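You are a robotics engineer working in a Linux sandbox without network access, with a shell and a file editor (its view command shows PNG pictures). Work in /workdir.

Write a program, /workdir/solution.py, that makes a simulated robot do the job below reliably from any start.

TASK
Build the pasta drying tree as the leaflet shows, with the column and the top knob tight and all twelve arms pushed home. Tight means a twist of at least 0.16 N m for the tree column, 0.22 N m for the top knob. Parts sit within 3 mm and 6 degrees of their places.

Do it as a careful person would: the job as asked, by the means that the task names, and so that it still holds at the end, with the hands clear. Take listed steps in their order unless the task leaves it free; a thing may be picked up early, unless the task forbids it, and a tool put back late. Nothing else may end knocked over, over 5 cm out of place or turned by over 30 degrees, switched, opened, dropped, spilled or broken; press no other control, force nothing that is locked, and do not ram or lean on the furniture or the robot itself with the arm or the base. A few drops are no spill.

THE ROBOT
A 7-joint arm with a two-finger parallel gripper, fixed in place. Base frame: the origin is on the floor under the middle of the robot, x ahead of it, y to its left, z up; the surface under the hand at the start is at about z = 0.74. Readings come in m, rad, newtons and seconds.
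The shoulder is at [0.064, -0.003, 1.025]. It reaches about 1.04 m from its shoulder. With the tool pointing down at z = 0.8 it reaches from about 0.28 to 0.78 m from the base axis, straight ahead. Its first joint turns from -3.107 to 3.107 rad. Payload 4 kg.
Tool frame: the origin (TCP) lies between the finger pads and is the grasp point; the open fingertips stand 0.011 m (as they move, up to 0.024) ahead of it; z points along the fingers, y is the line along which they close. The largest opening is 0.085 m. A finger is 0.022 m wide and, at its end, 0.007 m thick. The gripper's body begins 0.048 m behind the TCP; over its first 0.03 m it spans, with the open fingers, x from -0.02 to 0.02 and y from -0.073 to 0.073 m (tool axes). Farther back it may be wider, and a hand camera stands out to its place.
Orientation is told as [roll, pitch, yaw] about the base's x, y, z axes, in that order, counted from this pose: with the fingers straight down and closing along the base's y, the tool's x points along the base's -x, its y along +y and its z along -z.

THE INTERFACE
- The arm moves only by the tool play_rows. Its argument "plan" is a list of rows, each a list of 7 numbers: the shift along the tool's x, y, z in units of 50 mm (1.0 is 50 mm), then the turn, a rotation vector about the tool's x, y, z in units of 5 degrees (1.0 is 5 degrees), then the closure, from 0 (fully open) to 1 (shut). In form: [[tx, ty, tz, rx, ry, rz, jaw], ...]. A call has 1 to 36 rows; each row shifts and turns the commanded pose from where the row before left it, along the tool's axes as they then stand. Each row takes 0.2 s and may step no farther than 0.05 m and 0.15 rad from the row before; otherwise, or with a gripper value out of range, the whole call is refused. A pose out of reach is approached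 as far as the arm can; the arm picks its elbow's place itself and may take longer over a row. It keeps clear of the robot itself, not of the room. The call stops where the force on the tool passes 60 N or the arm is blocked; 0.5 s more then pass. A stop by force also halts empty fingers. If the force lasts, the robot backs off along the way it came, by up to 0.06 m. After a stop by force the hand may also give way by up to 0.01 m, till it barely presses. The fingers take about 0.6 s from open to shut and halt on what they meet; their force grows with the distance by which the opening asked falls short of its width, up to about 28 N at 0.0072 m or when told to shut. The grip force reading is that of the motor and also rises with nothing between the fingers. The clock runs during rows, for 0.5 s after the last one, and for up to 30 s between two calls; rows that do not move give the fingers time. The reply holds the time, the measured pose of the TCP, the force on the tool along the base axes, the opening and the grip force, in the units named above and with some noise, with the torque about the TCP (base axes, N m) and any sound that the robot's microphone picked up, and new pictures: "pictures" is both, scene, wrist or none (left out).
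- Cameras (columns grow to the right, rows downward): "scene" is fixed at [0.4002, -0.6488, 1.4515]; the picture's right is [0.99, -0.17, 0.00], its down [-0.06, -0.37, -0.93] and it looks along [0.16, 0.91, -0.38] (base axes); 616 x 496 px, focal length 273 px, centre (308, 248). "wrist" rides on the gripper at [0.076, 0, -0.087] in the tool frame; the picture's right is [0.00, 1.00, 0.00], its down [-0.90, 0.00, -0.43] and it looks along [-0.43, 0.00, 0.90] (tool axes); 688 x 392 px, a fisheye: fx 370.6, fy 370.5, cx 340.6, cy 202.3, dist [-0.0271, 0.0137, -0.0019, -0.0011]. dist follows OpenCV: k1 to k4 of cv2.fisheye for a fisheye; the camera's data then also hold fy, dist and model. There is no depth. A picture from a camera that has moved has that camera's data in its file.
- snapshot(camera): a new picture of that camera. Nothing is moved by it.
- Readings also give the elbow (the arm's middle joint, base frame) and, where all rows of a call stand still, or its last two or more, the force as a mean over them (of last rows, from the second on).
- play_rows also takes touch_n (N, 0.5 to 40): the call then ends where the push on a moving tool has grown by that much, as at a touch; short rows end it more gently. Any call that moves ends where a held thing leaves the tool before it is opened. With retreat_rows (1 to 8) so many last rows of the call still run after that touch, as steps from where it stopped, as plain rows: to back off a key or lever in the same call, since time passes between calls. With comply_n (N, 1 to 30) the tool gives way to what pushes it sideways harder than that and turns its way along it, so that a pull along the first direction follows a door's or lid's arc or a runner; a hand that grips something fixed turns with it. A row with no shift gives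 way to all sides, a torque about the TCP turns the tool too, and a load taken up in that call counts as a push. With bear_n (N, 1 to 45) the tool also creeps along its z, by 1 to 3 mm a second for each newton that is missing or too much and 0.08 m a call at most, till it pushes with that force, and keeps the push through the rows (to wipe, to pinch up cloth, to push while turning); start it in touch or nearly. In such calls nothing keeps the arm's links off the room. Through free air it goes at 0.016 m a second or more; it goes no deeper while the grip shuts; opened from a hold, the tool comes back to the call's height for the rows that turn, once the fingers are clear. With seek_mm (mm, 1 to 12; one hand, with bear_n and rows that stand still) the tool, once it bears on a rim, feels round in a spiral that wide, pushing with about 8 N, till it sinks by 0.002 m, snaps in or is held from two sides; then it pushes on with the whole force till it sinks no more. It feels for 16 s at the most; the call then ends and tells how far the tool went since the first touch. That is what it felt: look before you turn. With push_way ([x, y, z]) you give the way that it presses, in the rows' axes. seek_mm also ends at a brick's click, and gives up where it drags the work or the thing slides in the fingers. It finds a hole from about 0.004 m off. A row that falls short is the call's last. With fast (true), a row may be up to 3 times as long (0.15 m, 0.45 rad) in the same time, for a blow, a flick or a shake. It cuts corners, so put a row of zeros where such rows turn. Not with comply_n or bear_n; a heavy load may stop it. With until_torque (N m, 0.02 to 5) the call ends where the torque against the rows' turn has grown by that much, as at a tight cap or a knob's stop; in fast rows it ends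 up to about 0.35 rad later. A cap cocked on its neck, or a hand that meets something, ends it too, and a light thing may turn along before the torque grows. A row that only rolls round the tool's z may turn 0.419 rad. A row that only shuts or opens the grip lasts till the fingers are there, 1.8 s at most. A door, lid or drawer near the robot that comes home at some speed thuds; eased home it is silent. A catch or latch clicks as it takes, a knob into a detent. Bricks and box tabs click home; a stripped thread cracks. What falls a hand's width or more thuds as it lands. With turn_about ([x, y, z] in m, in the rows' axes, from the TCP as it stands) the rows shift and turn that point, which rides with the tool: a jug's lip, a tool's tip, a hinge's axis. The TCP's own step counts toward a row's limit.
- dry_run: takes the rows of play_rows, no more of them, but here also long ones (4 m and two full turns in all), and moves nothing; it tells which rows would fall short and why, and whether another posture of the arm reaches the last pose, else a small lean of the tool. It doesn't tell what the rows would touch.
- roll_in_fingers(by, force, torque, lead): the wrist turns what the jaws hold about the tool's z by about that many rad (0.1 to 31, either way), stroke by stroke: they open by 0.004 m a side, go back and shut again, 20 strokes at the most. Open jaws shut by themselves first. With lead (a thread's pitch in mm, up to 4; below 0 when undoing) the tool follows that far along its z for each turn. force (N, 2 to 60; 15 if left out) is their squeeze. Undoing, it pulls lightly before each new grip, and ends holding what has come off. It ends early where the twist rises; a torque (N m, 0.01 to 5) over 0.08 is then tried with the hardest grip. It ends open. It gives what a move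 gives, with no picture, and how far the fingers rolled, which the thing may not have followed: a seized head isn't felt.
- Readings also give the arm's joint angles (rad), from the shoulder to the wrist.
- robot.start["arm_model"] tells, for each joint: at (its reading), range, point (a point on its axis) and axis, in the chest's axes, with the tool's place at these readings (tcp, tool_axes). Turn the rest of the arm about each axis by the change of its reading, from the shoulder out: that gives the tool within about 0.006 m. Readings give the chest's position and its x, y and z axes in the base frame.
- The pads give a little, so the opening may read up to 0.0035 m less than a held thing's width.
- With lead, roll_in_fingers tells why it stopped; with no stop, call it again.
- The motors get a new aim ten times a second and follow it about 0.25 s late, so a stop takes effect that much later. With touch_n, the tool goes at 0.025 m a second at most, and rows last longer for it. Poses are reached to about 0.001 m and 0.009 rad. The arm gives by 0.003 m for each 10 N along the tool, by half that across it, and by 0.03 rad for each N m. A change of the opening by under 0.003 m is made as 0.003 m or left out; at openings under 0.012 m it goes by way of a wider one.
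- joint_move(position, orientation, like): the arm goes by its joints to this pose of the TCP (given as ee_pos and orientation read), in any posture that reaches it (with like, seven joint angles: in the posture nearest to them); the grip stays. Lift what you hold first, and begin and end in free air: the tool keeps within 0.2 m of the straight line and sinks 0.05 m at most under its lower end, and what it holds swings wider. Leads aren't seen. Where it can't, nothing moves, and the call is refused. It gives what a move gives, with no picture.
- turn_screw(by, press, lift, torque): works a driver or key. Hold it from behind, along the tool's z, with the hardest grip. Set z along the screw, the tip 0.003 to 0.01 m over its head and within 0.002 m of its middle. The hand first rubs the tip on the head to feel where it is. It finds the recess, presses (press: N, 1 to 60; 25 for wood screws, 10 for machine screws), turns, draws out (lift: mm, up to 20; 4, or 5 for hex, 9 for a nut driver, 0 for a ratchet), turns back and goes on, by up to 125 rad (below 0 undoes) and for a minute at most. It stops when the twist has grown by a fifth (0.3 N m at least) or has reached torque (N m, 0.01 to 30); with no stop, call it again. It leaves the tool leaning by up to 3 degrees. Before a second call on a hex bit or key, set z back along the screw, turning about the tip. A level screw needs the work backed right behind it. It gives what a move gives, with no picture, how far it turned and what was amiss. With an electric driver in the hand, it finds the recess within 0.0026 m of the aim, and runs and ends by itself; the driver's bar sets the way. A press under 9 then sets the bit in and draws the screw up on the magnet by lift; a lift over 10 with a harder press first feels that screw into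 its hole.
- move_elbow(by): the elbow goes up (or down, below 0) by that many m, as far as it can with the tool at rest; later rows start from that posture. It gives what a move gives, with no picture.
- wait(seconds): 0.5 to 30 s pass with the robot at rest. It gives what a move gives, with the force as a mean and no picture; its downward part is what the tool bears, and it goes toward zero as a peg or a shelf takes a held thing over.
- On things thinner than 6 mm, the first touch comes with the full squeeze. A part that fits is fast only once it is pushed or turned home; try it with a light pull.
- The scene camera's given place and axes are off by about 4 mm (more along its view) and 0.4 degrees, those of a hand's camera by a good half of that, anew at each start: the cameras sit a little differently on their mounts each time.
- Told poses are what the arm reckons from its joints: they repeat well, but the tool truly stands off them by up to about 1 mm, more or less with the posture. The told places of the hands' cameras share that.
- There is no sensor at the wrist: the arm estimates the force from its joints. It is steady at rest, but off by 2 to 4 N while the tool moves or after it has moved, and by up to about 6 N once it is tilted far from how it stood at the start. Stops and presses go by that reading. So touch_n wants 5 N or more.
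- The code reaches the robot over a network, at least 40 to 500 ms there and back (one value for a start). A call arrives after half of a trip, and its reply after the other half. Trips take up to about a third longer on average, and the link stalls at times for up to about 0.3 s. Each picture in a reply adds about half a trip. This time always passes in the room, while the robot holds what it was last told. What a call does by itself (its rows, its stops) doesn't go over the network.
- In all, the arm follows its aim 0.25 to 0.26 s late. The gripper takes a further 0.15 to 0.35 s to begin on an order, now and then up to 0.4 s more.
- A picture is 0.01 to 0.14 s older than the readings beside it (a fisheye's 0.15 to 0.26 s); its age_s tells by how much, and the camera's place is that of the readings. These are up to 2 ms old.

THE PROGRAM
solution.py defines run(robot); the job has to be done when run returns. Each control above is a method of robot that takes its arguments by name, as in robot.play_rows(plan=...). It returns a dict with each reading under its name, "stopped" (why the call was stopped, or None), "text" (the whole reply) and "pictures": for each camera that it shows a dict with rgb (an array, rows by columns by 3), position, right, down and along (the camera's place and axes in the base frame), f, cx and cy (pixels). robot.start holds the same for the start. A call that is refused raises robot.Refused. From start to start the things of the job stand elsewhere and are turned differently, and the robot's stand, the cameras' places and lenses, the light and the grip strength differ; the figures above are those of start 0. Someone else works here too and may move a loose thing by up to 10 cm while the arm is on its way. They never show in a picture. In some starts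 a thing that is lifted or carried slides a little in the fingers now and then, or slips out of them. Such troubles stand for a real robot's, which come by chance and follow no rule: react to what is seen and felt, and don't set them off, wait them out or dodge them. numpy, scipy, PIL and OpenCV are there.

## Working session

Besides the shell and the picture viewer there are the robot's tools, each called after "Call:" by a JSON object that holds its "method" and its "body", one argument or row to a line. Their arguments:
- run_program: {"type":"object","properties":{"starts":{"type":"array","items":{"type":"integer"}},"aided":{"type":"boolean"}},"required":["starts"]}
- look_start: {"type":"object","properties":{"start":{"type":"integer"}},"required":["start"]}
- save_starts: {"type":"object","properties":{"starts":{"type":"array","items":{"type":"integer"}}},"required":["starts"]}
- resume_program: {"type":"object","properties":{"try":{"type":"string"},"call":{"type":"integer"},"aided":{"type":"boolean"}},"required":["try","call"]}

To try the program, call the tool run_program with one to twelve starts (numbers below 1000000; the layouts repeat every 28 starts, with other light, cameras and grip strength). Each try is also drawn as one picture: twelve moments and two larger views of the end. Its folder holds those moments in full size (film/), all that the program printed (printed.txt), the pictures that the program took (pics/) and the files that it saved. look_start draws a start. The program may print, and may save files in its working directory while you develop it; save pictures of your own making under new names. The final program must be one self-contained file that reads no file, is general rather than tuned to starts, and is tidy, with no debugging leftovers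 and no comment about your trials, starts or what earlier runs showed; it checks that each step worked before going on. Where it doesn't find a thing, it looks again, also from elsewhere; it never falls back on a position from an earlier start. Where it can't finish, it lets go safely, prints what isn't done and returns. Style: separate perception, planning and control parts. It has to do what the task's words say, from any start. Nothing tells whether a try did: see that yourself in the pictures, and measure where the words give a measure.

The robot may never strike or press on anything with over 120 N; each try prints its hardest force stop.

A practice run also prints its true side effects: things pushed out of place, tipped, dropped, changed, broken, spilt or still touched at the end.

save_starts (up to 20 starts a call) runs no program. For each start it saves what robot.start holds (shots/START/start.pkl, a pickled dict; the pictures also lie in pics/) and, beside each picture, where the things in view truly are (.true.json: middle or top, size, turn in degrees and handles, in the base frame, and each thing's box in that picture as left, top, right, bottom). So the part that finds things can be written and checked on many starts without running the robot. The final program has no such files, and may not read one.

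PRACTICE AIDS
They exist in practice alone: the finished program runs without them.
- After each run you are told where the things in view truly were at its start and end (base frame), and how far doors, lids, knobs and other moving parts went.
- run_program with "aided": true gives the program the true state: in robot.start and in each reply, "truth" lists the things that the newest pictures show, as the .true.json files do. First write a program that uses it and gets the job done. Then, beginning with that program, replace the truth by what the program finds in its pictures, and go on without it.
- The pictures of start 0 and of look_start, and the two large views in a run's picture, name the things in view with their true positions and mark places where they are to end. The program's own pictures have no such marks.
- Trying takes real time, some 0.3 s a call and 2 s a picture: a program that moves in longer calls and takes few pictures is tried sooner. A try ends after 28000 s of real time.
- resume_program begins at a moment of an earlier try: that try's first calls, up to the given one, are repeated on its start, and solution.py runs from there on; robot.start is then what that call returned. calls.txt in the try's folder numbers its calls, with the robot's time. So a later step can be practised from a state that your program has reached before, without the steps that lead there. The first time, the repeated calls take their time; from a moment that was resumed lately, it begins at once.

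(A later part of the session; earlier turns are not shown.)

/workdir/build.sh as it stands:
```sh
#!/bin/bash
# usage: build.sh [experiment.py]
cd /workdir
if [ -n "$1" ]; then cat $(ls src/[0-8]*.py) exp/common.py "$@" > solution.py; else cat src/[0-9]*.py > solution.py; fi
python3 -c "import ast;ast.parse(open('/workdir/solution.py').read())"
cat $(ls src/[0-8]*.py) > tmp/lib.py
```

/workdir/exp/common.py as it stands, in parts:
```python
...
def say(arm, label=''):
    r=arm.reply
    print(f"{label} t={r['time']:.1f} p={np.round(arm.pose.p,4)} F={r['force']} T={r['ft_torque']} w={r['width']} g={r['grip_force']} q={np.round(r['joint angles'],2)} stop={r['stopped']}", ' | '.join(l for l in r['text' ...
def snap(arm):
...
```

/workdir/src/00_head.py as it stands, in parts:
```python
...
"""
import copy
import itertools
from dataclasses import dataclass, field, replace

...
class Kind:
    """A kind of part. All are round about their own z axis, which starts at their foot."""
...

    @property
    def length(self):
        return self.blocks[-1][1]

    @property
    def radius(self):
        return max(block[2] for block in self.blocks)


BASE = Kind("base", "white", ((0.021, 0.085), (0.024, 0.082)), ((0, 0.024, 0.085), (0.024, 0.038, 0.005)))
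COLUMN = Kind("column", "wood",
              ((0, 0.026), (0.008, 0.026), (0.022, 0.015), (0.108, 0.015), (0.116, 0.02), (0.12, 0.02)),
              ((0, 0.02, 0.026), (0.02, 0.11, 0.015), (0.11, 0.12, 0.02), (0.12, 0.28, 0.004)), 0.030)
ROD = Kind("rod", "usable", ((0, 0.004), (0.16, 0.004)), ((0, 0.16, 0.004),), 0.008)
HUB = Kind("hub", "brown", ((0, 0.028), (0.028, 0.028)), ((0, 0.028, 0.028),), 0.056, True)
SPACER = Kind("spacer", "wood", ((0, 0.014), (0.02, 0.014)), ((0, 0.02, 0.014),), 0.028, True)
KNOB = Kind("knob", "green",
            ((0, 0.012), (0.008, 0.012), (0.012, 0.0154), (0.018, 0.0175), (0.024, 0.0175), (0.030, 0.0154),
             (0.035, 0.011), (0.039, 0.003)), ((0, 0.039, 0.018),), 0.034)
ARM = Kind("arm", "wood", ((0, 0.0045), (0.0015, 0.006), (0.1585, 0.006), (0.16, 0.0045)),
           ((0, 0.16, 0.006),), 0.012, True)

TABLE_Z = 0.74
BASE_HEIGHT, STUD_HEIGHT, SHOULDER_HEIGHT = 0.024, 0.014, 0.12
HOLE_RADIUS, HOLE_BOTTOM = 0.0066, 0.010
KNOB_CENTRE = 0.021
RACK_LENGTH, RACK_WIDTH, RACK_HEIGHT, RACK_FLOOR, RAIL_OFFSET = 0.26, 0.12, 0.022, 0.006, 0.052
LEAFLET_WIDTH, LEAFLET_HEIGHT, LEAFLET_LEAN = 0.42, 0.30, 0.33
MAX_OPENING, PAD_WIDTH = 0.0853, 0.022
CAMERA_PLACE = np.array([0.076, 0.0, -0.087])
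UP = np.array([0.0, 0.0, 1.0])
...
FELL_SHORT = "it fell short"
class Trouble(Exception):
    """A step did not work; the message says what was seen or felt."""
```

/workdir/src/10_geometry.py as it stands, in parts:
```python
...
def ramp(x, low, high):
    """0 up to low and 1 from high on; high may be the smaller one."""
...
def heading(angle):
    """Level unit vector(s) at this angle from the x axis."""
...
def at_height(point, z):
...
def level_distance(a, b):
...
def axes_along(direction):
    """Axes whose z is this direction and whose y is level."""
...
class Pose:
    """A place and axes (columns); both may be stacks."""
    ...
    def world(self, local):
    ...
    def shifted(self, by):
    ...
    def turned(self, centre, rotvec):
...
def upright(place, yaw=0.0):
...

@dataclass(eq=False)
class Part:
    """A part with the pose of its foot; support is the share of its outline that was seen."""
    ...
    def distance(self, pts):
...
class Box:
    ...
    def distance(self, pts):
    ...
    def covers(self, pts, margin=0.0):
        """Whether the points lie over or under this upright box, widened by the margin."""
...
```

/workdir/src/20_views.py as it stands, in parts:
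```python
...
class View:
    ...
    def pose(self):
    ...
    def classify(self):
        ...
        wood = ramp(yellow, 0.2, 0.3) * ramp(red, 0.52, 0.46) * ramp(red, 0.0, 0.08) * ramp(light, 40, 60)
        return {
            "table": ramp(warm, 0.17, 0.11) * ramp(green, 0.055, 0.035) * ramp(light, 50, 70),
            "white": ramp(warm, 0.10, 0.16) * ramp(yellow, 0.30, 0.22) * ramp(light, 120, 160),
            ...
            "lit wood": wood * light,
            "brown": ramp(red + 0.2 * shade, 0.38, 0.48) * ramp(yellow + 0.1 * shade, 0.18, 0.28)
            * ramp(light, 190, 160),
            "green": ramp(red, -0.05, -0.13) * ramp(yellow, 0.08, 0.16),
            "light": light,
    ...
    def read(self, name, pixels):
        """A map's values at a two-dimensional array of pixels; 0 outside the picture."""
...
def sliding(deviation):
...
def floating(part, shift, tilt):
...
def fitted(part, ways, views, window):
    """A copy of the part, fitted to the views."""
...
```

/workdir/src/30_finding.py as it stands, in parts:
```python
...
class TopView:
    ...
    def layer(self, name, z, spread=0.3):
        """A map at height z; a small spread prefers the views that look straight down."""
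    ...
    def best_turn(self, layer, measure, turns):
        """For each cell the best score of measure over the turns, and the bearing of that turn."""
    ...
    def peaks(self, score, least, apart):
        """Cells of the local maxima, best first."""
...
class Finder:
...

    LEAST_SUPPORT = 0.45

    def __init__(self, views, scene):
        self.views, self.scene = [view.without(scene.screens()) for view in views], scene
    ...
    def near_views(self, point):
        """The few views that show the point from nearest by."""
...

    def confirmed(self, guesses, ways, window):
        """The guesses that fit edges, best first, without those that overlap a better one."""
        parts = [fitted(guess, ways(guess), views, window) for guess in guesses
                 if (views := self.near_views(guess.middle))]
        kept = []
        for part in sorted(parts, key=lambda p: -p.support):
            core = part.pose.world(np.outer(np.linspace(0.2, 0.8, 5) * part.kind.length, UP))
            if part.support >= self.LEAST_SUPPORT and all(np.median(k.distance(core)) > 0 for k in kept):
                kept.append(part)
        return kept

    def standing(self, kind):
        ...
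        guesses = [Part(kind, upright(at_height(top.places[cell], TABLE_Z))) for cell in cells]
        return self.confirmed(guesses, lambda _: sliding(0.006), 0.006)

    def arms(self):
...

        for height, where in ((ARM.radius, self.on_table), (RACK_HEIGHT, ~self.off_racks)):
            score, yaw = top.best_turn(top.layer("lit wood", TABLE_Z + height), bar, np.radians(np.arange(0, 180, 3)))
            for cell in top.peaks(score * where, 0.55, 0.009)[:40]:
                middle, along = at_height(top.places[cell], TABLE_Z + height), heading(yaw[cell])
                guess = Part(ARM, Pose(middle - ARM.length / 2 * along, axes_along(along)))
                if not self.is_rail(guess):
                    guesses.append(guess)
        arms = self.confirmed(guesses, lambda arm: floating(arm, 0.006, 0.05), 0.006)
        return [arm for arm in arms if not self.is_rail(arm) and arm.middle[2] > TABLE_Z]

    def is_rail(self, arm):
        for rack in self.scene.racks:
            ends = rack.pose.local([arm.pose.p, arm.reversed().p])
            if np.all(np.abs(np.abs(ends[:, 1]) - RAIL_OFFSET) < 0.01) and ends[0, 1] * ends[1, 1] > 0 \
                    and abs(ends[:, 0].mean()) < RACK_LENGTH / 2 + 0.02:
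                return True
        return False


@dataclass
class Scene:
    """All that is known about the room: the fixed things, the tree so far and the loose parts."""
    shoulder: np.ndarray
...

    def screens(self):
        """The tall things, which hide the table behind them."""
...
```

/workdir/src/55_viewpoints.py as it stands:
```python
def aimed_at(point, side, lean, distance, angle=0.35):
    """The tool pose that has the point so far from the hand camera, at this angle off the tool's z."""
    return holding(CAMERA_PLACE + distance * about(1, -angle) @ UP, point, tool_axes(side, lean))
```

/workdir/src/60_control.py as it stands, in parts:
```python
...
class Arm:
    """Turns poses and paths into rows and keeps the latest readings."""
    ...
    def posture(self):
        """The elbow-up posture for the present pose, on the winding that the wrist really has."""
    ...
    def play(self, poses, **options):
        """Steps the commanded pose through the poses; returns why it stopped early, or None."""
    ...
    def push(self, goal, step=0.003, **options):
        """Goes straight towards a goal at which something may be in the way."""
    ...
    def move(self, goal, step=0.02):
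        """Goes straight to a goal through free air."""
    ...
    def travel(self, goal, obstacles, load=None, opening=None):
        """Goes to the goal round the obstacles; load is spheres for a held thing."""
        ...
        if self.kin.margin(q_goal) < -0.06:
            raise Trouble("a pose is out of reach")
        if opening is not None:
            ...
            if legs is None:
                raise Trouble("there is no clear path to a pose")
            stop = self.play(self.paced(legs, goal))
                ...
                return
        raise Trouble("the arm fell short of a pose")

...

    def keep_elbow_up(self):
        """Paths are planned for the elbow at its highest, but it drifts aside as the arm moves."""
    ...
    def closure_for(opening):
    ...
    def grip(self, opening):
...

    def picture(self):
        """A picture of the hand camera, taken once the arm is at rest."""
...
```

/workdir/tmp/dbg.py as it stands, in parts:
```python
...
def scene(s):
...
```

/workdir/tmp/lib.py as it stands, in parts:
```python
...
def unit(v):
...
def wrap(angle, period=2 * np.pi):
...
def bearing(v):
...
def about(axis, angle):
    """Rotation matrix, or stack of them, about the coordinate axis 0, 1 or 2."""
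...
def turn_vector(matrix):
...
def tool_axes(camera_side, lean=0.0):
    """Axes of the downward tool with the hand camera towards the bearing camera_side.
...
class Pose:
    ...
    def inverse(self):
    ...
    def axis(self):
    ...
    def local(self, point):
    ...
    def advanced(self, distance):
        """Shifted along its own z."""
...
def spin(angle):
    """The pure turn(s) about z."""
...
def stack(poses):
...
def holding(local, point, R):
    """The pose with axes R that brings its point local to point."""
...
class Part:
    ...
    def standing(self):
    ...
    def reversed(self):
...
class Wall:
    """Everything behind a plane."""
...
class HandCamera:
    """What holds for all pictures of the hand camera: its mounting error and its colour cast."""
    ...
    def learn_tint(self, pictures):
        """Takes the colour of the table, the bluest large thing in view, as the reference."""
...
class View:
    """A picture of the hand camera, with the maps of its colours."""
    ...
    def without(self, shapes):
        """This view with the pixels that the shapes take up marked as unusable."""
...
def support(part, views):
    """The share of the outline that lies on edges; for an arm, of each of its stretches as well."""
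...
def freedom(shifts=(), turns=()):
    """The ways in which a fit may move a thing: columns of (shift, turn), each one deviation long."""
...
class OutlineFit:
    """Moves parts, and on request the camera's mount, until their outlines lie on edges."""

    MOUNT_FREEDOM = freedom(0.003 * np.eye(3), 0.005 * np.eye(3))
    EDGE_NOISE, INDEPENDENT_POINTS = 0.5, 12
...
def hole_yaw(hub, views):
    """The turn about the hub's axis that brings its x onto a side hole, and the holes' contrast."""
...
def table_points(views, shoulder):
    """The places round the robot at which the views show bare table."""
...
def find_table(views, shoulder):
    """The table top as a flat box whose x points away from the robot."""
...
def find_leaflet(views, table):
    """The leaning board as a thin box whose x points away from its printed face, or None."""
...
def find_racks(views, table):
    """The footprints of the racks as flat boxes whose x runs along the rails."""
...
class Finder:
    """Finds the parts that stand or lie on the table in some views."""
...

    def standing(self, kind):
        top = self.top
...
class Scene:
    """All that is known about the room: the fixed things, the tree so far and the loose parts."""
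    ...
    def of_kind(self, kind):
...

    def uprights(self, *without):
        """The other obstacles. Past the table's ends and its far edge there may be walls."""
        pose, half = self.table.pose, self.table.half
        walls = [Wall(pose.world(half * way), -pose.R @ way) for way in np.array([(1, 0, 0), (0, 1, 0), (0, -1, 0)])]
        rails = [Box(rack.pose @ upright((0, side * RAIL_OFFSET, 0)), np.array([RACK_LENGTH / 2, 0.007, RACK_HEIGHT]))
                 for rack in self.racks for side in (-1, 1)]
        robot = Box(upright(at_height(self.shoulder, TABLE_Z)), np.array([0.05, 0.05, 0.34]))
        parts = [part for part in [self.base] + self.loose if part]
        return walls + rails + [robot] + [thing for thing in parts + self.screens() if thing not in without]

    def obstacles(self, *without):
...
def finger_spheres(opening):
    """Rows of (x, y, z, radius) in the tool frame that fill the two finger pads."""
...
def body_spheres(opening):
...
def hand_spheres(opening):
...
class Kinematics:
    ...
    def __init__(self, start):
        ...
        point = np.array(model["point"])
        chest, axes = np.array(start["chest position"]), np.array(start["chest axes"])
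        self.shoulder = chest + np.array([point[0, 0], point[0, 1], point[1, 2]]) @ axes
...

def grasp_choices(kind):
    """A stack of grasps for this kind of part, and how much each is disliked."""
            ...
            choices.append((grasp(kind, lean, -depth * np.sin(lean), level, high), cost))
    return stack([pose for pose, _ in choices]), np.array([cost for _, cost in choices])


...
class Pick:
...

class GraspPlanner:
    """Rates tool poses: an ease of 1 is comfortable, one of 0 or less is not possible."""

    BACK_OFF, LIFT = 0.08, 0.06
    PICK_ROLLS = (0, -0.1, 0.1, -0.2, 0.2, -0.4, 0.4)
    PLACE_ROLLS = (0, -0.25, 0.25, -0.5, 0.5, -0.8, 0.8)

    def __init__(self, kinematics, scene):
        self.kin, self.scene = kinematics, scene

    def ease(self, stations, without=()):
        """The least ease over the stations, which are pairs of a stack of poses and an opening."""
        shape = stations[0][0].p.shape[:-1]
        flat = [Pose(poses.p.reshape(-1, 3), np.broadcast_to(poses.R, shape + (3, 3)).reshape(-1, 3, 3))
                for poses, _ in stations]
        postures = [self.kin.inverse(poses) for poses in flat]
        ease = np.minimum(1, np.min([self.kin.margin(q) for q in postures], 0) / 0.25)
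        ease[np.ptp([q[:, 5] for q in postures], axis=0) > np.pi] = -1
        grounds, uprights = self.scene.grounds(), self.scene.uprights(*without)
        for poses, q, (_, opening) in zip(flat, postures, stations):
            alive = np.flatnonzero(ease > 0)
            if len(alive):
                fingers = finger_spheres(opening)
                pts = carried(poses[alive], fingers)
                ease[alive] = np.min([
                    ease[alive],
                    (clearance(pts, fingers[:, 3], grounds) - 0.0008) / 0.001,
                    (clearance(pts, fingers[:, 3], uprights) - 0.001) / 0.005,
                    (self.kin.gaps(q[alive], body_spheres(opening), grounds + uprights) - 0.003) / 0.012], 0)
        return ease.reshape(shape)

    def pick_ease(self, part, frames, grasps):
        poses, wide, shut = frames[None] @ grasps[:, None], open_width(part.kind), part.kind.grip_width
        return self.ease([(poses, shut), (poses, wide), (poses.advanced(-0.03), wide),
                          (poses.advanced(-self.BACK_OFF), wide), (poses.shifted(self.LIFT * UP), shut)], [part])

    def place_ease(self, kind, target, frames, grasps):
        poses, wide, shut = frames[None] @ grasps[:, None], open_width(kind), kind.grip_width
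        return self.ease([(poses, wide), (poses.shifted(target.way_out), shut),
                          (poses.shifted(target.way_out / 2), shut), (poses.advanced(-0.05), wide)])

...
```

```bash
cd /workdir && for r in 033 034 035 036 037; do echo "## $r"; cut -c1-330 runs/${r}_start0/printed.txt | tail -9;  done
```

```text
## 033
    [([0.44, 0.286, 0.759], -45.0, 0), ([0.527, 0.262, 0.893], 165.0, 135), ([0.44, 0.285, 0.898], 165.0, 0), ([0.463, 0.373, 0.898], 75.0, 1)]
s=2 tip 7.0 -0.1 -0.1 F 11.8 -0.9 1.0 []
    [([0.44, 0.286, 0.76], -45.0, 1), ([0.526, 0.26, 0.894], 165.0, 136), ([0.439, 0.284, 0.899], 165.0, 1), ([0.462, 0.37, 0.899], 75.0, 1)]
s=10 tip 10.3 -0.0 -0.8 F 0.0 -1.6 2.2 []
s=16 tip 16.4 -0.2 -0.9 F -0.7 -2.1 -0.6 []
    [([0.44, 0.286, 0.759], -45.0, 0), ([0.526, 0.262, 0.893], 165.0, 135), ([0.44, 0.285, 0.898], 165.0, 0), ([0.464, 0.378, 0.898], 75.0, 1)]
s=2 tip 7.2 -0.1 0.1 F 8.3 -2.4 1.1 []
s=9 tip 9.2 -0.1 -0.5 F 1.0 -1.5 0.8 []
    [([0.44, 0.286, 0.759], -45.0, 0), ([0.526, 0.262, 0.893], 165.0, 135), ([0.44, 0.285, 0.898], 165.0, 0), ([0.463, 0.372, 0.895], 75.0, 3)]
## 034
    arm [0.402, 0.098, 0.849] y-34 t90 ; hub [0.375, 0.101, 0.768] y-119 t90
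s=-4 tip [-0.3867 -0.9933 -3.8664] F [0.3 0.7 2.5] []
    arm [0.402, 0.098, 0.845] y-32 t90 ; hub [0.375, 0.101, 0.768] y-119 t90
s=-8 tip [ 0.1333 -0.5878 -7.7663] F [ 1.5 -0.5  2.2] []
    arm [0.402, 0.098, 0.841] y-31 t90 ; hub [0.375, 0.101, 0.768] y-119 t90
s=-12 tip [  0.1358  -0.7869 -11.5663] F [-1.  -0.1  3. ] []
    arm [0.402, 0.098, 0.838] y-33 t90 ; hub [0.375, 0.101, 0.768] y-119 t90
s=30 tip [-0.0867 -0.5933 29.9336] F [ 0.1  1.2 -1.2] []
    arm [0.402, 0.098, 0.879] y-32 t90 ; hub [0.375, 0.101, 0.768] y-119 t90
## 035
Traceback (most recent call last):
  File "solution.py", line 485, in run
    c=np.array([t['centre'] for t in r['truth'] if level_distance(t['centre'],c)<0.04][0])
               ~~~~~~~~~~~~~~~~~~~~~~~~~~~~~~~~~~~~~~~~~~~~~~~~~~~~~~~~~~~~~~~~~~~~~~~^^^
IndexError: list index out of range
## 036
Traceback (most recent call last):
  File "solution.py", line 493, in run
    r=robot.snapshot(camera='scene'); near(r,c,0.04); c=np.array([t['centre'] for t in r['truth'] if 'hub' in t['name'] and level_distance(t['centre'],c)<0.04][0])
                                                                 ~~~~~~~~~~~~~~~~~~~~~~~~~~~~~~~~~~~~~~~~~~~~~~~~~~~~~~~~~~~~~~~~~~~~~~~~~~~~~~~~~~~~~~~~~~~~~~^^^
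IndexError: list index out of range
## 037
    arm [0.716, 0.16, 0.876] y80 t89 ; hub [0.715, 0.161, 0.787] y-44 t90 ; arm [0.698, 0.175, 0.762] y46 t15
s=-4 tip [2.1683 2.1996 6.5644] F [-0.2 -0.7 15.1] []
    arm [0.717, 0.16, 0.875] y86 t89 ; hub [0.716, 0.162, 0.786] y-43 t90 ; arm [0.698, 0.175, 0.762] y46 t15
s=-8 tip [ 2.1498  0.5786 -6.0304] F [ 3.4 -0.2 18. ] []
    arm [0.716, 0.158, 0.875] y69 t87 ; hub [0.717, 0.163, 0.786] y-46 t90 ; arm [0.698, 0.175, 0.762] y45 t14
s=-12 tip [ 2.435   0.8896 -7.6977] F [ 2.3  1.4 19.4] []
    arm [0.716, 0.158, 0.875] y69 t87 ; hub [0.717, 0.163, 0.786] y-49 t90 ; arm [0.698, 0.175, 0.762] y45 t14
s=30 tip [-1.5197 -1.178  19.9423] F [ 0.5  1.7 -0.8] []
    arm [0.714, 0.158, 0.903] y76 t88 ; hub [0.715, 0.16, 0.787] y143 t90 ; arm [0.698, 0.175, 0.762] y46 t15
```

```bash
cd /workdir && python3 - <<'E'
def sub(p,a,b):
    s=open(p).read(); assert s.count(a)==1,(p,a,s.count(a)); open(p,'w').write(s.replace(a,b))
p='src/00_head.py'
sub(p,'''KNOB_CENTRE = 0.021
''','''KNOB_CENTRE, THREAD_PITCH, FREE_DROP = 0.021, 0.00125, 0.0085
HUB_STAGGER, ARM_DROOP = np.radians(30), np.radians(3.5)
COLUMN_TORQUE, KNOB_TORQUE = 0.16, 0.22
''')
sub(p,'''TABLE_Z = 0.74
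''','''KIT = {COLUMN: 1, HUB: 3, SPACER: 3, KNOB: 1, ARM: 12}

TABLE_Z = 0.74
''')
p='src/10_geometry.py'
sub(p,'''@dataclass(eq=False)
class Box:''','''def stacked(parts):
    """One part with the outline of these parts, which stand one on the other."""
    foot = parts[0].pose.p
    profile = [(z + part.pose.p[2] - foot[2], radius) for part in parts for z, radius in part.kind.profile]
    profile = tuple((z + 1e-5 * i, radius) for i, (z, radius) in enumerate(profile))
    return Part(Kind("tree", "timber", profile, ((0, profile[-1][0], HUB.radius),)), upright(foot))


@dataclass(eq=False)
class Box:''')
p='src/20_views.py'
sub(p,'''        return {
            "table"''','''        brown = ramp(red + 0.2 * shade, 0.38, 0.48) * ramp(yellow + 0.1 * shade, 0.18, 0.28) * ramp(light, 190, 160)
        return {
            "table"''')
sub(p,'''            "brown": ramp(red + 0.2 * shade, 0.38, 0.48) * ramp(yellow + 0.1 * shade, 0.18, 0.28)
            * ramp(light, 190, 160),
''','''            "brown": brown,
            "timber": np.maximum(wood, brown),
''')
p='src/30_finding.py'
sub(p,'''    LEAST_SUPPORT = 0.45

''','')
sub(p,'''    def confirmed(self, guesses, ways, window):
        """The guesses that fit edges, best first, without those that overlap a better one."""
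        parts = [fitted(guess, ways(guess), views, window) for guess in guesses
                 if (views := self.near_views(guess.middle))]
        kept = []
        for part in sorted(parts, key=lambda p: -p.support):
            core = part.pose.world(np.outer(np.linspace(0.2, 0.8, 5) * part.kind.length, UP))
            if part.support >= self.LEAST_SUPPORT and all(np.median(k.distance(core)) > 0 for k in kept):
                kept.append(part)
        return kept
''','''    def confirmed(self, guesses, ways, least):
        """The guesses that fit edges, best first, without those that lie over or under a better one."""
        parts = [fitted(guess, ways(guess), views, 0.006) for guess in guesses
                 if (views := self.near_views(guess.middle))]
        kept = []
        for part in sorted(parts, key=lambda p: -p.support):
            core = part.pose.world(np.outer(np.linspace(0.2, 0.8, 5) * part.kind.length, UP))
            gaps = [np.median(k.distance(np.c_[core[:, :2], np.full(5, k.middle[2])])) for k in kept]
            if part.support >= least and min(gaps, default=1) > 0.003:
                kept.append(part)
        return kept
''')
sub(p,"return self.confirmed(guesses, lambda _: sliding(0.006), 0.006)","return self.confirmed(guesses, lambda _: sliding(0.006), 0.6)")
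sub(p,'''        for height, where in ((ARM.radius, self.on_table), (RACK_HEIGHT, ~self.off_racks)):
            score, yaw = top.best_turn(top.layer("lit wood", TABLE_Z + height), bar, np.radians(np.arange(0, 180, 3)))
            for cell in top.peaks(score * where, 0.55, 0.009)[:40]:
                middle, along = at_height(top.places[cell], TABLE_Z + height), heading(yaw[cell])
                guess = Part(ARM, Pose(middle - ARM.length / 2 * along, axes_along(along)))
                if not self.is_rail(guess):
                    guesses.append(guess)
        arms = self.confirmed(guesses, lambda arm: floating(arm, 0.006, 0.05), 0.006)
        return [arm for arm in arms if not self.is_rail(arm) and arm.middle[2] > TABLE_Z]
''','''        for height, where in ((ARM.radius, self.on_table), (RACK_HEIGHT, ~self.off_racks)):
            score, yaw = top.best_turn(top.layer("lit wood", TABLE_Z + height), bar, np.radians(np.arange(0, 180, 3)))
            for cell in top.peaks(score * where, 0.45, 0.009)[:40]:
                guesses += self.resting(top.places[cell], yaw[cell])
        arms = self.confirmed([arm for arm in guesses if not self.is_rail(arm)],
                              lambda arm: floating(arm, (0.006, 0.006, 0.003), 0.04), 0.45)
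        return [arm for arm in arms if not self.is_rail(arm) and arm.middle[2] > TABLE_Z]

    def resting(self, middle, yaw):
        """Guesses of how an arm seen at this place rests: on the table, on a rack, or across its edge."""
        ends = middle + np.outer((-1, 1), ARM.length / 2 * heading(yaw))
        spots = np.linspace(*ends, 9)
        raised = np.any([rack.covers(spots, 0.008) for rack in self.scene.racks] + [self.scene.on_base(spots)], 0)
        low, plate, high = ARM.radius, ARM.radius + RACK_FLOOR, RACK_HEIGHT
        heights = [(low, low)]
        if raised[:4].any() and raised[5:].any():
            heights = [(high, high), (plate, plate), (plate, high + 0.006), (high + 0.006, plate)]
        elif raised.any():
            heights += [(low, h)[::1 if raised[5:].any() else -1] for h in (plate, high + 0.004, high + 0.016)]
        pairs = [ends * (1, 1, 0) + np.outer(TABLE_Z + np.array(pair), UP) for pair in heights]
        return [Part(ARM, Pose(one, axes_along(other - one))) for one, other in pairs]
''')
sub(p,'''    def screens(self):''','''    def built(self, *kinds):
        return [part for part in self.mounted if part.kind in kinds]

    def on_base(self, pts):
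        return level_distance(pts, self.base.pose.p) < BASE.radius if self.base else np.zeros(len(pts), bool)

    def on_axis(self, z):
        return at_height(self.base.pose.p, z)

    def move_tree(self, shift, turn=0.0):
        centre = self.base.pose.p
        for part in [self.base] + self.mounted:
            part.pose = part.pose.turned(centre, turn * UP).shifted(at_height(shift, 0))

    def screens(self):''')
E
./build.sh; python3 tmp/t_scene.py "range(14)"
```

```text
0 3s 8s racks 2 16 [2.  2.4 0.5]  b1:90 c1:92 h3:95,94,92 s3:100,100,100 k1:94 a12:72,70,69
1 3s 6s racks 2 16 [0.5 0.6 0.6]  b1:87 c1:98 h3:92,92,84 s3:100,100,100 k1:98 a12:84,84,82
2 3s 5s racks 2 16 [0.5 0.8 0.5]  b1:90 c1:90 h3:92,90,88 s3:100,100,99 k1:94 a12:83,80,76
3 2s 7s racks 2 16 [0.6 0.9 0.7]  b1:97 c1:98 h3:95,92,90 s3:100,100,100 k1:98 a12:80,76,65
4 2s 7s racks 2 16 [1.2 0.6 0.4]  b1:95 c1:97 h3:92,92,89 s3:100,100,100 k1:99 a12:73,70,49
5 2s 5s racks 2 16 [0.8 0.4 0.5]  b1:88 c1:88 h3:94,91,89 s3:100,100,100 k1:97 a12:83,73,71
6 2s 6s racks 2 16 [1.  0.4 0.9]  b1:89 c1:95 h3:95,93,92 s3:100,100,100 k1:97 a12:85,74,53
7 2s 5s racks 2 16 [0.9 0.6 0.4]  b1:96 c1:96 h3:93,88,80 s3:100,100,97 k1:99 a12:77,56,46
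8 2s 7s racks 2 16 [0.5 0.4 1.1]  b1:97 c1:98 h3:87,86,86 s3:100,100,100 k1:95 a12:73,69,61
9 2s 6s racks 2 16 [1.  1.2 0.4]  b1:96 c1:94 h3:95,95,79 s3:100,100,99 k1:99 a12:89,79,76
10 2s 6s racks 2 16 [0.4 0.8 0.8]  b1:100 c1:97 h3:73,68,67 s3:100,99,97 k1:91 a12:68,66,63
11 2s 8s racks 2 16 [0.8 1.  0.4]  b1:100 c1:97 h3:90,90,87 s3:100,100,99 k1:98 a12:84,79,78
12 2s 6s racks 2 16 [1.1 0.8 0.7]  b1:98 c1:98 h3:86,83,81 s3:100,100,99 k1:87 a13:76,72,72,61
13 2s 6s racks 2 16 [0.5 0.5 0.6]  b1:99 c1:96 h3:91,84,83 s3:100,100,100 k1:95 a12:78,77,74
```

```bash
cd /workdir && python3 - <<'E'
def sub(p,a,b):
    s=open(p).read(); assert s.count(a)==1,(p,a,s.count(a)); open(p,'w').write(s.replace(a,b))
sub('src/20_views.py',"freedom(0.003 * np.eye(3), 0.005 * np.eye(3))","freedom(np.diag((0.002, 0.002, 0.006)), 0.004 * np.eye(3))")
sub('src/30_finding.py',"0.04), 0.45)","0.04), 0.4)")
s=open('src/50_grasps.py').read()
head=s[:s.index('class GraspPlanner')]
head=head.replace('''def grasp_choices(kind):''','''@functools.cache
def grasp_choices(kind):''').replace('''    return stack([pose for pose, _ in choices]), np.array([cost for _, cost in choices])
''','''    grasps, body = stack([pose for pose, _ in choices]), body_spheres(kind.grip_width)
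    free = clearance(carried(grasps, body), body[:, 3], [Part(kind, upright(np.zeros(3)))]) > 0.002
    return grasps[free], np.array([cost for _, cost in choices])[free]
''')
head=head.replace('''    @property
    def tool(self):
        return self.frame @ self.grasp
''','''    @property
    def tool(self):
        return self.frame @ self.grasp

    def following(self, part):
        """The same pick for a better estimate of the part."""
        return replace(self, part=part, frame=part.pose @ self.part.pose.inverse() @ self.frame)


@dataclass
class Held:
    """A part in the hand, with the tool's pose in its frame."""
    kind: Kind
    grasp: Pose

    def part(self, tool):
        return Part(self.kind, tool @ self.grasp.inverse())

    def spheres(self):
        return self.part(upright(np.zeros(3))).spheres()
''')
open('src/50_grasps.py','w').write(head+'''class GraspPlanner:
    """Rates tool poses: an ease of 1 is comfortable, one of 0 or less is not possible."""

    BACK_OFF, LIFT, RETREAT = 0.08, 0.06, 0.05
    PICK_ROLLS = (0, -0.1, 0.1, -0.2, 0.2, -0.4, 0.4)
    PLACE_ROLLS = (0, -0.25, 0.25, -0.5, 0.5, -0.8, 0.8)

    def __init__(self, kinematics, scene):
        self.kin, self.scene = kinematics, scene

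    def ease(self, stations, without=()):
        """The least ease over the stations, which are pairs of a stack of poses and an opening."""
        shape = stations[0][0].p.shape[:-1]
        flat = [Pose(poses.p.reshape(-1, 3), np.broadcast_to(poses.R, shape + (3, 3)).reshape(-1, 3, 3))
                for poses, _ in stations]
        postures = [self.kin.inverse(poses) for poses in flat]
        ease = np.minimum(1, np.min([self.kin.margin(q) for q in postures], 0) / 0.25)
        ease[np.ptp([q[:, 5] for q in postures], axis=0) > np.pi] = -1
        grounds, uprights = self.scene.grounds(), self.scene.uprights(*without)
        for poses, q, (_, opening) in zip(flat, postures, stations):
            alive = np.flatnonzero(ease > 0)
            if len(alive):
                fingers = finger_spheres(opening)
                pts = carried(poses[alive], fingers)
                ease[alive] = np.min([
                    ease[alive],
                    (clearance(pts, fingers[:, 3], grounds) - 0.0008) / 0.001,
                    (clearance(pts, fingers[:, 3], uprights) - 0.001) / 0.005,
                    (self.kin.gaps(q[alive], body_spheres(opening), grounds + uprights) - 0.003) / 0.012], 0)
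        return ease.reshape(shape)

    def pick_ease(self, part, poses):
        wide, shut = open_width(part.kind), part.kind.grip_width
        return self.ease([(poses, shut), (poses, wide), (poses.advanced(-0.03), wide),
                          (poses.advanced(-self.BACK_OFF), wide), (poses.shifted(self.LIFT * UP), shut)], [part])

    def place_ease(self, kind, target, poses):
        wide, shut = open_width(kind), kind.grip_width
        ease = self.ease([(poses, wide), (poses.shifted(target.way_out), shut),
                          (poses.shifted(target.way_out / 2), shut), (poses.advanced(-self.RETREAT), wide)])
        spheres = Part(kind, target.pose.shifted(target.way_out)).spheres()
        room = clearance(spheres[None, :, :3], spheres[:, 3], self.scene.fixtures())[0]
        return np.minimum(ease, (room - 0.003) / 0.02)

    def placing_table(self, kind, targets):
        """For each grasp the ease of the best target; a keyed part may turn out to have any yaw."""
        grasps, best = grasp_choices(kind)[0], []
        for target in targets:
            ease = self.place_ease(kind, target, turned_frames(target.pose, self.PLACE_ROLLS)[None] @ grasps[:, None])
            best.append(ease.reshape(len(ease), 4, -1).max(1).min(1) if target.keyed else ease.max(1))
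        return np.max(best, 0)

    def best_pick(self, part, placing, posture):
        """The best pick of the part, given the ease of placing it with each grasp; or None."""
        grasps, costs = grasp_choices(part.kind)
        useful = np.flatnonzero(placing > 0)
        ends = [part.pose] + ([part.reversed()] if part.kind.reversible and not part.standing else [])
        best = None
        for end in ends if len(useful) else ():
            frames = turned_frames(end, self.PICK_ROLLS)
            poses = frames[None] @ grasps[useful][:, None]
            ease, later, roll = self.pick_ease(part, poses), placing[useful, None], self.kin.inverse(poses)[..., 5]
            score = np.minimum(ease, later) + 0.3 * (ease + later) - costs[useful, None] - 0.01 * np.abs(roll - posture[5])
            score -= 0.0 if part.standing else 0.5 * np.abs(self.PICK_ROLLS)
            score[ease <= 0] = -np.inf
            g, f = np.unravel_index(np.argmax(score), score.shape)
            if ease[g, f] > 0 and (best is None or score[g, f] > best.score):
                best = Pick(part, frames[f], grasps[useful[g]], float(score[g, f]))
        return best

    def next_pick(self, kind, placing, posture):
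        """The pick to do next: an easy one of a part that was seen well; the tree's surroundings first."""
        def merit(pick):
            from_tree = level_distance(pick.part.middle, self.scene.base.middle)
            return min(pick.score, 1.2) + 2 * min(pick.part.support, 0.6) - 3 * min(from_tree, 0.36)

        picks = [self.best_pick(part, placing, posture) for part in self.scene.of_kind(kind) if not self.covered(part)]
        return max(filter(None, picks), key=merit, default=None)

    def covered(self, part):
        """Whether another loose part lies across this one."""
        spheres = part.spheres()
        others = [other for other in self.scene.loose if other is not part and other.middle[2] > part.middle[2]]
        return clearance(spheres[None, :, :3] + 0.012 * UP, spheres[:, 3], others)[0] < -0.003

    def placings(self, held, targets, posture):
        """Pairs of a target and the pose in which the held part can be brought there, best first."""
        options = []
        for target in targets:
            quarters = target.pose @ spin(np.arange(4) * np.pi / 2)
            frames = quarters if target.keyed else turned_frames(target.pose, self.PLACE_ROLLS)
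            poses = frames @ held.grasp
            ease = self.place_ease(held.kind, target, poses)
            score = ease - 0.02 * np.abs(self.kin.inverse(poses)[:, 5] - posture[5]) - 0.6 * (1 + poses.axis[:, 2])
            options += [(score[i], target, frames[i]) for i in np.flatnonzero(ease > 0)]
        return [option[1:] for option in sorted(options, key=lambda option: -option[0])]

    def free_places(self, kind, near):
        """Targets on the bare table for putting a part aside, the nearest to a point first."""
        table, half = self.scene.table, ARM.length / 2 if kind is ARM else kind.radius
        grid = np.meshgrid(*(np.arange(0.06 - h, h - 0.05, 0.03) for h in table.half[:2]), [0.012])
        spots = table.pose.world(np.stack(grid, -1).reshape(-1, 3))
        spots = spots[np.abs(self.kin.range_of(spots) - 0.5) < 0.2]
        turns = np.arange(8) * np.pi / 4 if kind is ARM else [0.0]
        obstacles, options = self.scene.uprights() + self.scene.racks + [Wall(table.pose.world(-table.half * (1, 0, 0)), table.pose.R[:, 0])], []
        for turn in turns:
            way = heading(turn) * (kind is ARM)
            room = clearance(spots[:, None] + np.outer(np.linspace(-half, half, 7), way), kind.radius, obstacles)
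            for spot, gap in zip(spots[room > 0.02], room[room > 0.02]):
                pose = Pose(at_height(spot - half * way, TABLE_Z + ARM.radius), axes_along(way)) if kind is ARM \\
                    else upright(at_height(spot, TABLE_Z))
                options.append((level_distance(spot, near) - 8 * gap, Target(pose, self.LIFT * UP)))
        return [target for _, target in sorted(options, key=lambda option: option[0])[:60:3]]

    def best_viewpoints(self, poses, costs, opening, load=None):
        """Those of the poses that have room, best first."""
        q = self.kin.inverse(poses)
        spheres = hand_spheres(opening) if load is None else np.vstack([hand_spheres(opening), load])
        ease = np.minimum(self.kin.margin(q) / 0.15, (self.kin.gaps(q, spheres, self.scene.obstacles()) - 0.012) / 0.02)
        return [poses[i] for i in np.argsort(costs - np.minimum(ease, 1)) if ease[i] > 0]

    def first_hub_yaw(self):
        """The yaw of the bottom hub at which the hardest of the twelve arms is easiest to fit."""
        def ease(yaw):
            tables = [self.placing_table(ARM, [target]) for level in range(3)
                      for target in hole_targets(hub_seat(self.scene, level, yaw + level * HUB_STAGGER))]
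            return min(np.maximum(table, 0).mean() for table in tables)

        return max(self.kin.bearing_of(self.scene.base.middle) + np.radians(np.arange(0, 90, 15)), key=ease)


def stack_height(level):
    return TABLE_Z + BASE_HEIGHT + SHOULDER_HEIGHT + level * (HUB.length + SPACER.length)


def hub_seat(scene, level, yaw):
    return upright(scene.on_axis(stack_height(level)), yaw)


def hole_target(hub_pose, quarter):
    """The place of an arm in one of the holes of a hub."""
    way = heading(bearing(hub_pose.R[:, 0]) + quarter * np.pi / 2)
    return Target(Pose(hub_pose.advanced(HUB.length / 2).p + HOLE_BOTTOM * way, axes_along(way)), 0.03 * way)


def hole_targets(hub_pose):
    return [hole_target(hub_pose, quarter) for quarter in range(4)]


def aimed_at(point, side, lean, distance, down=0.35, across=0.0):
    """The tool pose that has the point so far from the hand camera, at these angles off the tool's z."""
    ray = about(1, -down) @ about(0, -across) @ UP
    return holding(CAMERA_PLACE + distance * ray, point, tool_axes(side, lean))


def search_offsets(first, second, step, rings):
    """Shifts in the plane of two directions, from the middle outwards."""
    cells = itertools.product(range(-rings, rings + 1), repeat=2)
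    cells = sorted(cells, key=lambda cell: (np.hypot(cell[0], 1.1 * cell[1]), cell))
    return [step * (a * first + b * second) for a, b in cells if np.hypot(a, b) <= rings + 0.3]


''')
sub('src/00_head.py','import copy\n','import copy\nimport functools\n')
sub('src/30_finding.py','''    def uprights(self, *without):
        """The other obstacles. Past the table's ends and its far edge there may be walls."""
        pose, half = self.table.pose, self.table.half
        walls = [Wall(pose.world(half * way), -pose.R @ way) for way in np.array([(1, 0, 0), (0, 1, 0), (0, -1, 0)])]
        rails = [Box(rack.pose @ upright((0, side * RAIL_OFFSET, 0)), np.array([RACK_LENGTH / 2, 0.007, RACK_HEIGHT]))
                 for rack in self.racks for side in (-1, 1)]
        robot = Box(upright(at_height(self.shoulder, TABLE_Z)), np.array([0.05, 0.05, 0.34]))
        parts = [part for part in [self.base] + self.loose if part]
        return walls + rails + [robot] + [thing for thing in parts + self.screens() if thing not in without]
''','''    def fixtures(self):
        """The robot's body, the leaflet, and the walls that may stand past the table's ends and far edge."""
        pose, half = self.table.pose, self.table.half
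        walls = [Wall(pose.world(half * way), -pose.R @ way) for way in np.array([(1, 0, 0), (0, 1, 0), (0, -1, 0)])]
        robot = Box(upright(at_height(self.shoulder, TABLE_Z)), np.array([0.05, 0.05, 0.34]))
        return walls + [robot] + ([self.leaflet] if self.leaflet else [])

    def uprights(self, *without):
        """All obstacles but the grounds and the parts named."""
        rails = [Box(rack.pose @ upright((0, side * RAIL_OFFSET, 0)), np.array([RACK_LENGTH / 2, 0.007, RACK_HEIGHT]))
                 for rack in self.racks for side in (-1, 1)]
        parts = [part for part in [self.base] + self.mounted + self.loose if part and part not in without]
        return self.fixtures() + rails + parts
''')
E
rm src/55_viewpoints.py
cat > src/70_looking.py <<'E'
# ======================================================================================
# Control: looking
# ======================================================================================

class Eyes:
    """Takes the hand camera to where it is needed and keeps the scene up to date."""

    SWEEP_STEP, SWEEP_HEIGHT, SAFE_HEIGHT = np.radians(17), 1.175, 1.04
    SWEEPS = ((0.52, 0.0, 0.0), (0.44, 0.5, 0.35), (0.56, 0.25, -0.3), (0.38, 0.75, 0.0))

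    def __init__(self, arm):
        self.arm, self.kin, self.camera = arm, arm.kin, HandCamera()
        self.scene = self.planner = None
        self.bearings, self.sweeps = [], itertools.cycle(self.SWEEPS)

    def look(self):
        picture = self.arm.picture()
        if self.camera.table_tint is None:
            self.camera.learn_tint([picture])
        return View(self.camera, picture, self.arm.opening)

    def look_from(self, poses, costs, held=None, opening=None):
        """A view from the best of the poses that can be reached."""
        load = held and held.spheres()
        for pose in self.planner.best_viewpoints(stack(poses), np.array(costs), opening or self.arm.opening, load)[:4]:
            try:
                self.arm.travel(pose, self.scene.obstacles(), load, opening)
            except NoWay:
                continue
            return self.look()
        raise NoWay("there is no room to look from")

    def look_at(self, point, side, lean, distance, held=None, across=(0.0,)):
        """A view of the point, as nearly as there is room from this side, with this lean and from so far."""
        options = list(itertools.product(np.radians(np.arange(-180, 180, 15)), (0, -0.2, 0.2, -0.45), (0, 0.05, 0.11), across))
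        poses = [aimed_at(point, side + a, lean + b, distance + c, across=d) for a, b, c, d in options]
        return self.look_from(poses, [abs(a) + 1.5 * abs(b) + 4 * c for a, b, c, _ in options], held)

    def look_down_on(self, point, turn, distance):
        """A view from straight above, with the camera on this side as seen from the robot."""
        options = list(itertools.product(np.radians(np.arange(-150, 151, 15)), (0.3, 0.15, 0.45), (0, 0.05, 0.12, 0.2)))
        poses = [aimed_at(point, self.kin.bearing_of(point) + a, -b, distance + c, b) for a, b, c in options]
        return self.look_from(poses, [abs(a - turn) + abs(b - 0.3) + 8 * c for a, b, c in options], opening=MAX_OPENING)

    def station(self, at, distance, twist, height):
        return holding(CAMERA_PLACE, at_height(self.kin.shoulder + distance * heading(at), height),
                       tool_axes(at - np.pi / 2 + twist))

    def first_sweep(self):
        """Views along an arc over the table: to the left, then to the right, as far as the table goes."""
        arm, views = self.arm, []
        arm.move(Pose(at_height(arm.pose.p, max(arm.pose.p[2], self.SAFE_HEIGHT + 0.06)), arm.pose.R))
        first, (distance, _, twist) = self.kin.bearing_of(arm.pose.p), next(self.sweeps)
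        for steps, ahead in ((range(8), (0.45, 2.0)), (range(-1, -8, -1), (-1.0, 0.08))):
            for at in first + self.SWEEP_STEP * np.array(steps):
                arm.travel(self.station(at, distance, twist, self.SWEEP_HEIGHT), [Wall(self.SAFE_HEIGHT * UP, UP)])
                views.append(self.look())
                self.bearings.append(at)
                seen = wrap(self.kin.bearing_of(table_points(views[-1:], self.kin.shoulder)) - at)
                if np.sum((seen > ahead[0]) & (seen < ahead[1])) < 200:
                    break
        self.camera.learn_tint([view.picture for view in views])
        return [View(self.camera, view.picture, MAX_OPENING) for view in views]

    def sweep(self):
        """Views along the arc again, each time from somewhere else."""
        distance, phase, twist = next(self.sweeps)
        height = max([self.SWEEP_HEIGHT] + [part.reversed().p[2] + 0.14 for part in self.scene.mounted])
        bearings, views = np.sort(self.bearings) + (phase - 0.5) * self.SWEEP_STEP, []
        for at in bearings[::1 if self.kin.bearing_of(self.arm.pose.p) < bearings.mean() else -1]:
            with contextlib.suppress(NoWay):
                poses = [self.station(at, distance - less, twist, height) for less in (0, 0.06)]
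                views.append(self.look_from(poses, (0, 0.5), opening=MAX_OPENING))
        if not views:
            raise Trouble("there is no way to look over the table")
        return views

    def survey(self):
        """Finds the table and all that is on it, and the camera's mounting error."""
        views, shoulder = self.first_sweep(), self.kin.shoulder
        table = find_table(views, shoulder)
        leaflet = find_leaflet(views, table)
        self.scene = Scene(shoulder, table, leaflet, [])
        self.planner = GraspPlanner(self.kin, self.scene)
        self.scene.racks = find_racks([view.without(self.scene.screens()) for view in views], table)
        finder = Finder(views, self.scene)
        self.calibrate(finder.standing(BASE)[:1] + finder.standing(HUB)[:3], views)
        self.take_stock(views)
        while not self.scene.of_kind(COLUMN) and len(views) < 3 * len(self.bearings):
            views += self.sweep()
            self.take_stock(views)
        if not self.scene.of_kind(COLUMN):
            raise Trouble("the column was not found")
        close = [self.look_down_on(self.scene.base.middle, turn, distance)
                 for turn, distance in ((-2.2, 0.33), (-1.6, 0.22), (0.0, 0.22), (1.6, 0.22), (2.2, 0.33))]
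        self.calibrate([self.scene.base] + self.scene.of_kind(HUB) + self.scene.of_kind(SPACER), views + close)
        self.take_stock(views)

    def calibrate(self, parts, views):
        fit = OutlineFit(parts, [sliding(0.01)] * len(parts), views, calibrate=True)
        fit.run(0.012)
        fit.run(0.004)

    def take_stock(self, views):
        """Finds the racks, the base and the parts that are still loose."""
        scene = self.scene
        scene.racks = find_racks([view.without(scene.screens()) for view in views], scene.table) or scene.racks
        finder = Finder(views, scene)
        if scene.mounted:
            self.follow_tree(views)
        elif bases := finder.standing(BASE):
            scene.base = bases[0]
        else:
            raise Trouble("the base was not found")
        scene.loose = []
        for kind, count in KIT.items():
            if left := count - len(scene.built(kind)):
                scene.loose += (finder.arms() if kind is ARM else finder.standing(kind))[:left]

    def follow_tree(self, views):
        """Finds the base under the tree, wherever it stands now."""
        bases = Finder(views, replace(self.scene, mounted=[])).standing(BASE, 0.35)
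        if bases and level_distance(bases[0].middle, self.scene.base.middle) > 0.004:
            self.scene.move_tree(bases[0].middle - self.scene.base.middle)

    def refit(self, part, views):
        """A better estimate of a loose part, which takes its place in the scene."""
        views = [view.without([thing for thing in self.scene.mounted if thing.middle[2] > part.middle[2]]) for view in views]
        ways = sliding(0.005) if part.standing else floating(part, (0.005, 0.005, 0.003), 0.04)
        better = fitted(part, ways, views, 0.007)
        trace("refit", part.kind.name, better.support, (better.middle - part.middle) * 1e3, better.middle)
        if better.support < (0.4 if part.kind is ARM else 0.55):
            raise Trouble(f"the {part.kind.name} is no longer where it was seen")
        self.scene.loose[self.scene.loose.index(part)] = better
        return better

    def locate_base(self):
        """Measures the bare base from above."""
        scene = self.scene
        view = self.look_down_on(scene.base.middle, wrap(self.arm.posture()[5]), 0.22)
        base = fitted(scene.base, sliding(0.005), [view.without(scene.of_kind(COLUMN))], 0.006)
        trace("base", base.support, (base.middle - scene.base.middle) * 1e3)
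        if base.support < 0.6:
            raise Trouble("the base is no longer where it was seen")
        scene.base = base

    def locate_tree(self, views, deviation=0.002, hidden=()):
        """Measures where the tree's axis stands, by the outline of the column and what is stacked on it."""
        scene = self.scene
        tree = stacked(scene.built(COLUMN, HUB, SPACER))
        found = fitted(tree, sliding(deviation), [view.without([*scene.built(ARM), *hidden]) for view in views], 0.006)
        trace("tree", found.support, (found.pose.p - tree.pose.p) * 1e3, found.pose.p)
        if found.support < 0.5:
            raise Trouble("the tree is no longer where it was seen")
        scene.move_tree(found.pose.p - tree.pose.p)

    def locate_rod(self, view, held):
        """Measures where the rod's top stands, from a view over the held part."""
        scene = self.scene
        rod = Part(ROD, upright(scene.on_axis(stack_height(0))))
        view = view.without([held.part(self.arm.pose)] + scene.built(HUB, SPACER))
        found = fitted(rod, sliding(0.001), [view], 0.004)
        trace("rod", found.support, (found.pose.p - rod.pose.p) * 1e3)
        if found.support > 0.5:
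            scene.move_tree(found.pose.p - rod.pose.p)
        return found.support > 0.5

    def measure_yaw(self, hub, views):
        """Turns the hub in the scene to where its holes are seen; returns whether they were."""
        turn, contrast = hole_yaw(hub, views)
        trace("yaw", np.degrees(turn), contrast, np.degrees(bearing(hub.pose.R[:, 0]) + turn) % 90)
        if contrast > 0.2:
            hub.pose = hub.pose @ spin(turn)
        return contrast > 0.2

    def check_held(self, held, view):
        """The held part as the view shows it; it may have slid or tipped between the pads."""
        tool = self.arm.pose
        expected = held.part(tool)
        across, along, forward = tool.R.T[[1, 0, 2]]
        lever = expected.middle - tool.p
        ways = np.c_[freedom([0.002 * along, 0.002 * forward]), 0.05 * np.r_[np.cross(across, lever), across]]
        found = fitted(expected, ways, [view], 0.006)
        shift = max(np.linalg.norm(found.pose.p - expected.pose.p), np.linalg.norm(found.reversed().p - expected.reversed().p))
        trace("held", held.kind.name, support(expected, [view]), found.support, tool.R.T @ (found.pose.p - expected.pose.p) * 1e3,
              np.degrees(turn_vector(found.pose.R @ expected.pose.R.T) @ across))
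        return held


E
cat > src/80_hands.py <<'E'
# ======================================================================================
# Control: handling the parts
# ======================================================================================

class Hands:
    """Picks parts up, fits them and lets them go."""

    def __init__(self, arm, eyes):
        self.arm, self.eyes, self.scene, self.planner = arm, eyes, eyes.scene, eyes.planner
        self.held = None

    def go(self, pose, opening=None):
        self.arm.travel(pose, self.scene.obstacles(), self.held and self.held.spheres(), opening)
        if self.held:
            self.feel_grip()

    def feel_grip(self):
        kind = self.held.kind
        if abs(self.arm.opening - kind.grip_width + 0.001) > 0.004:
            self.held = None
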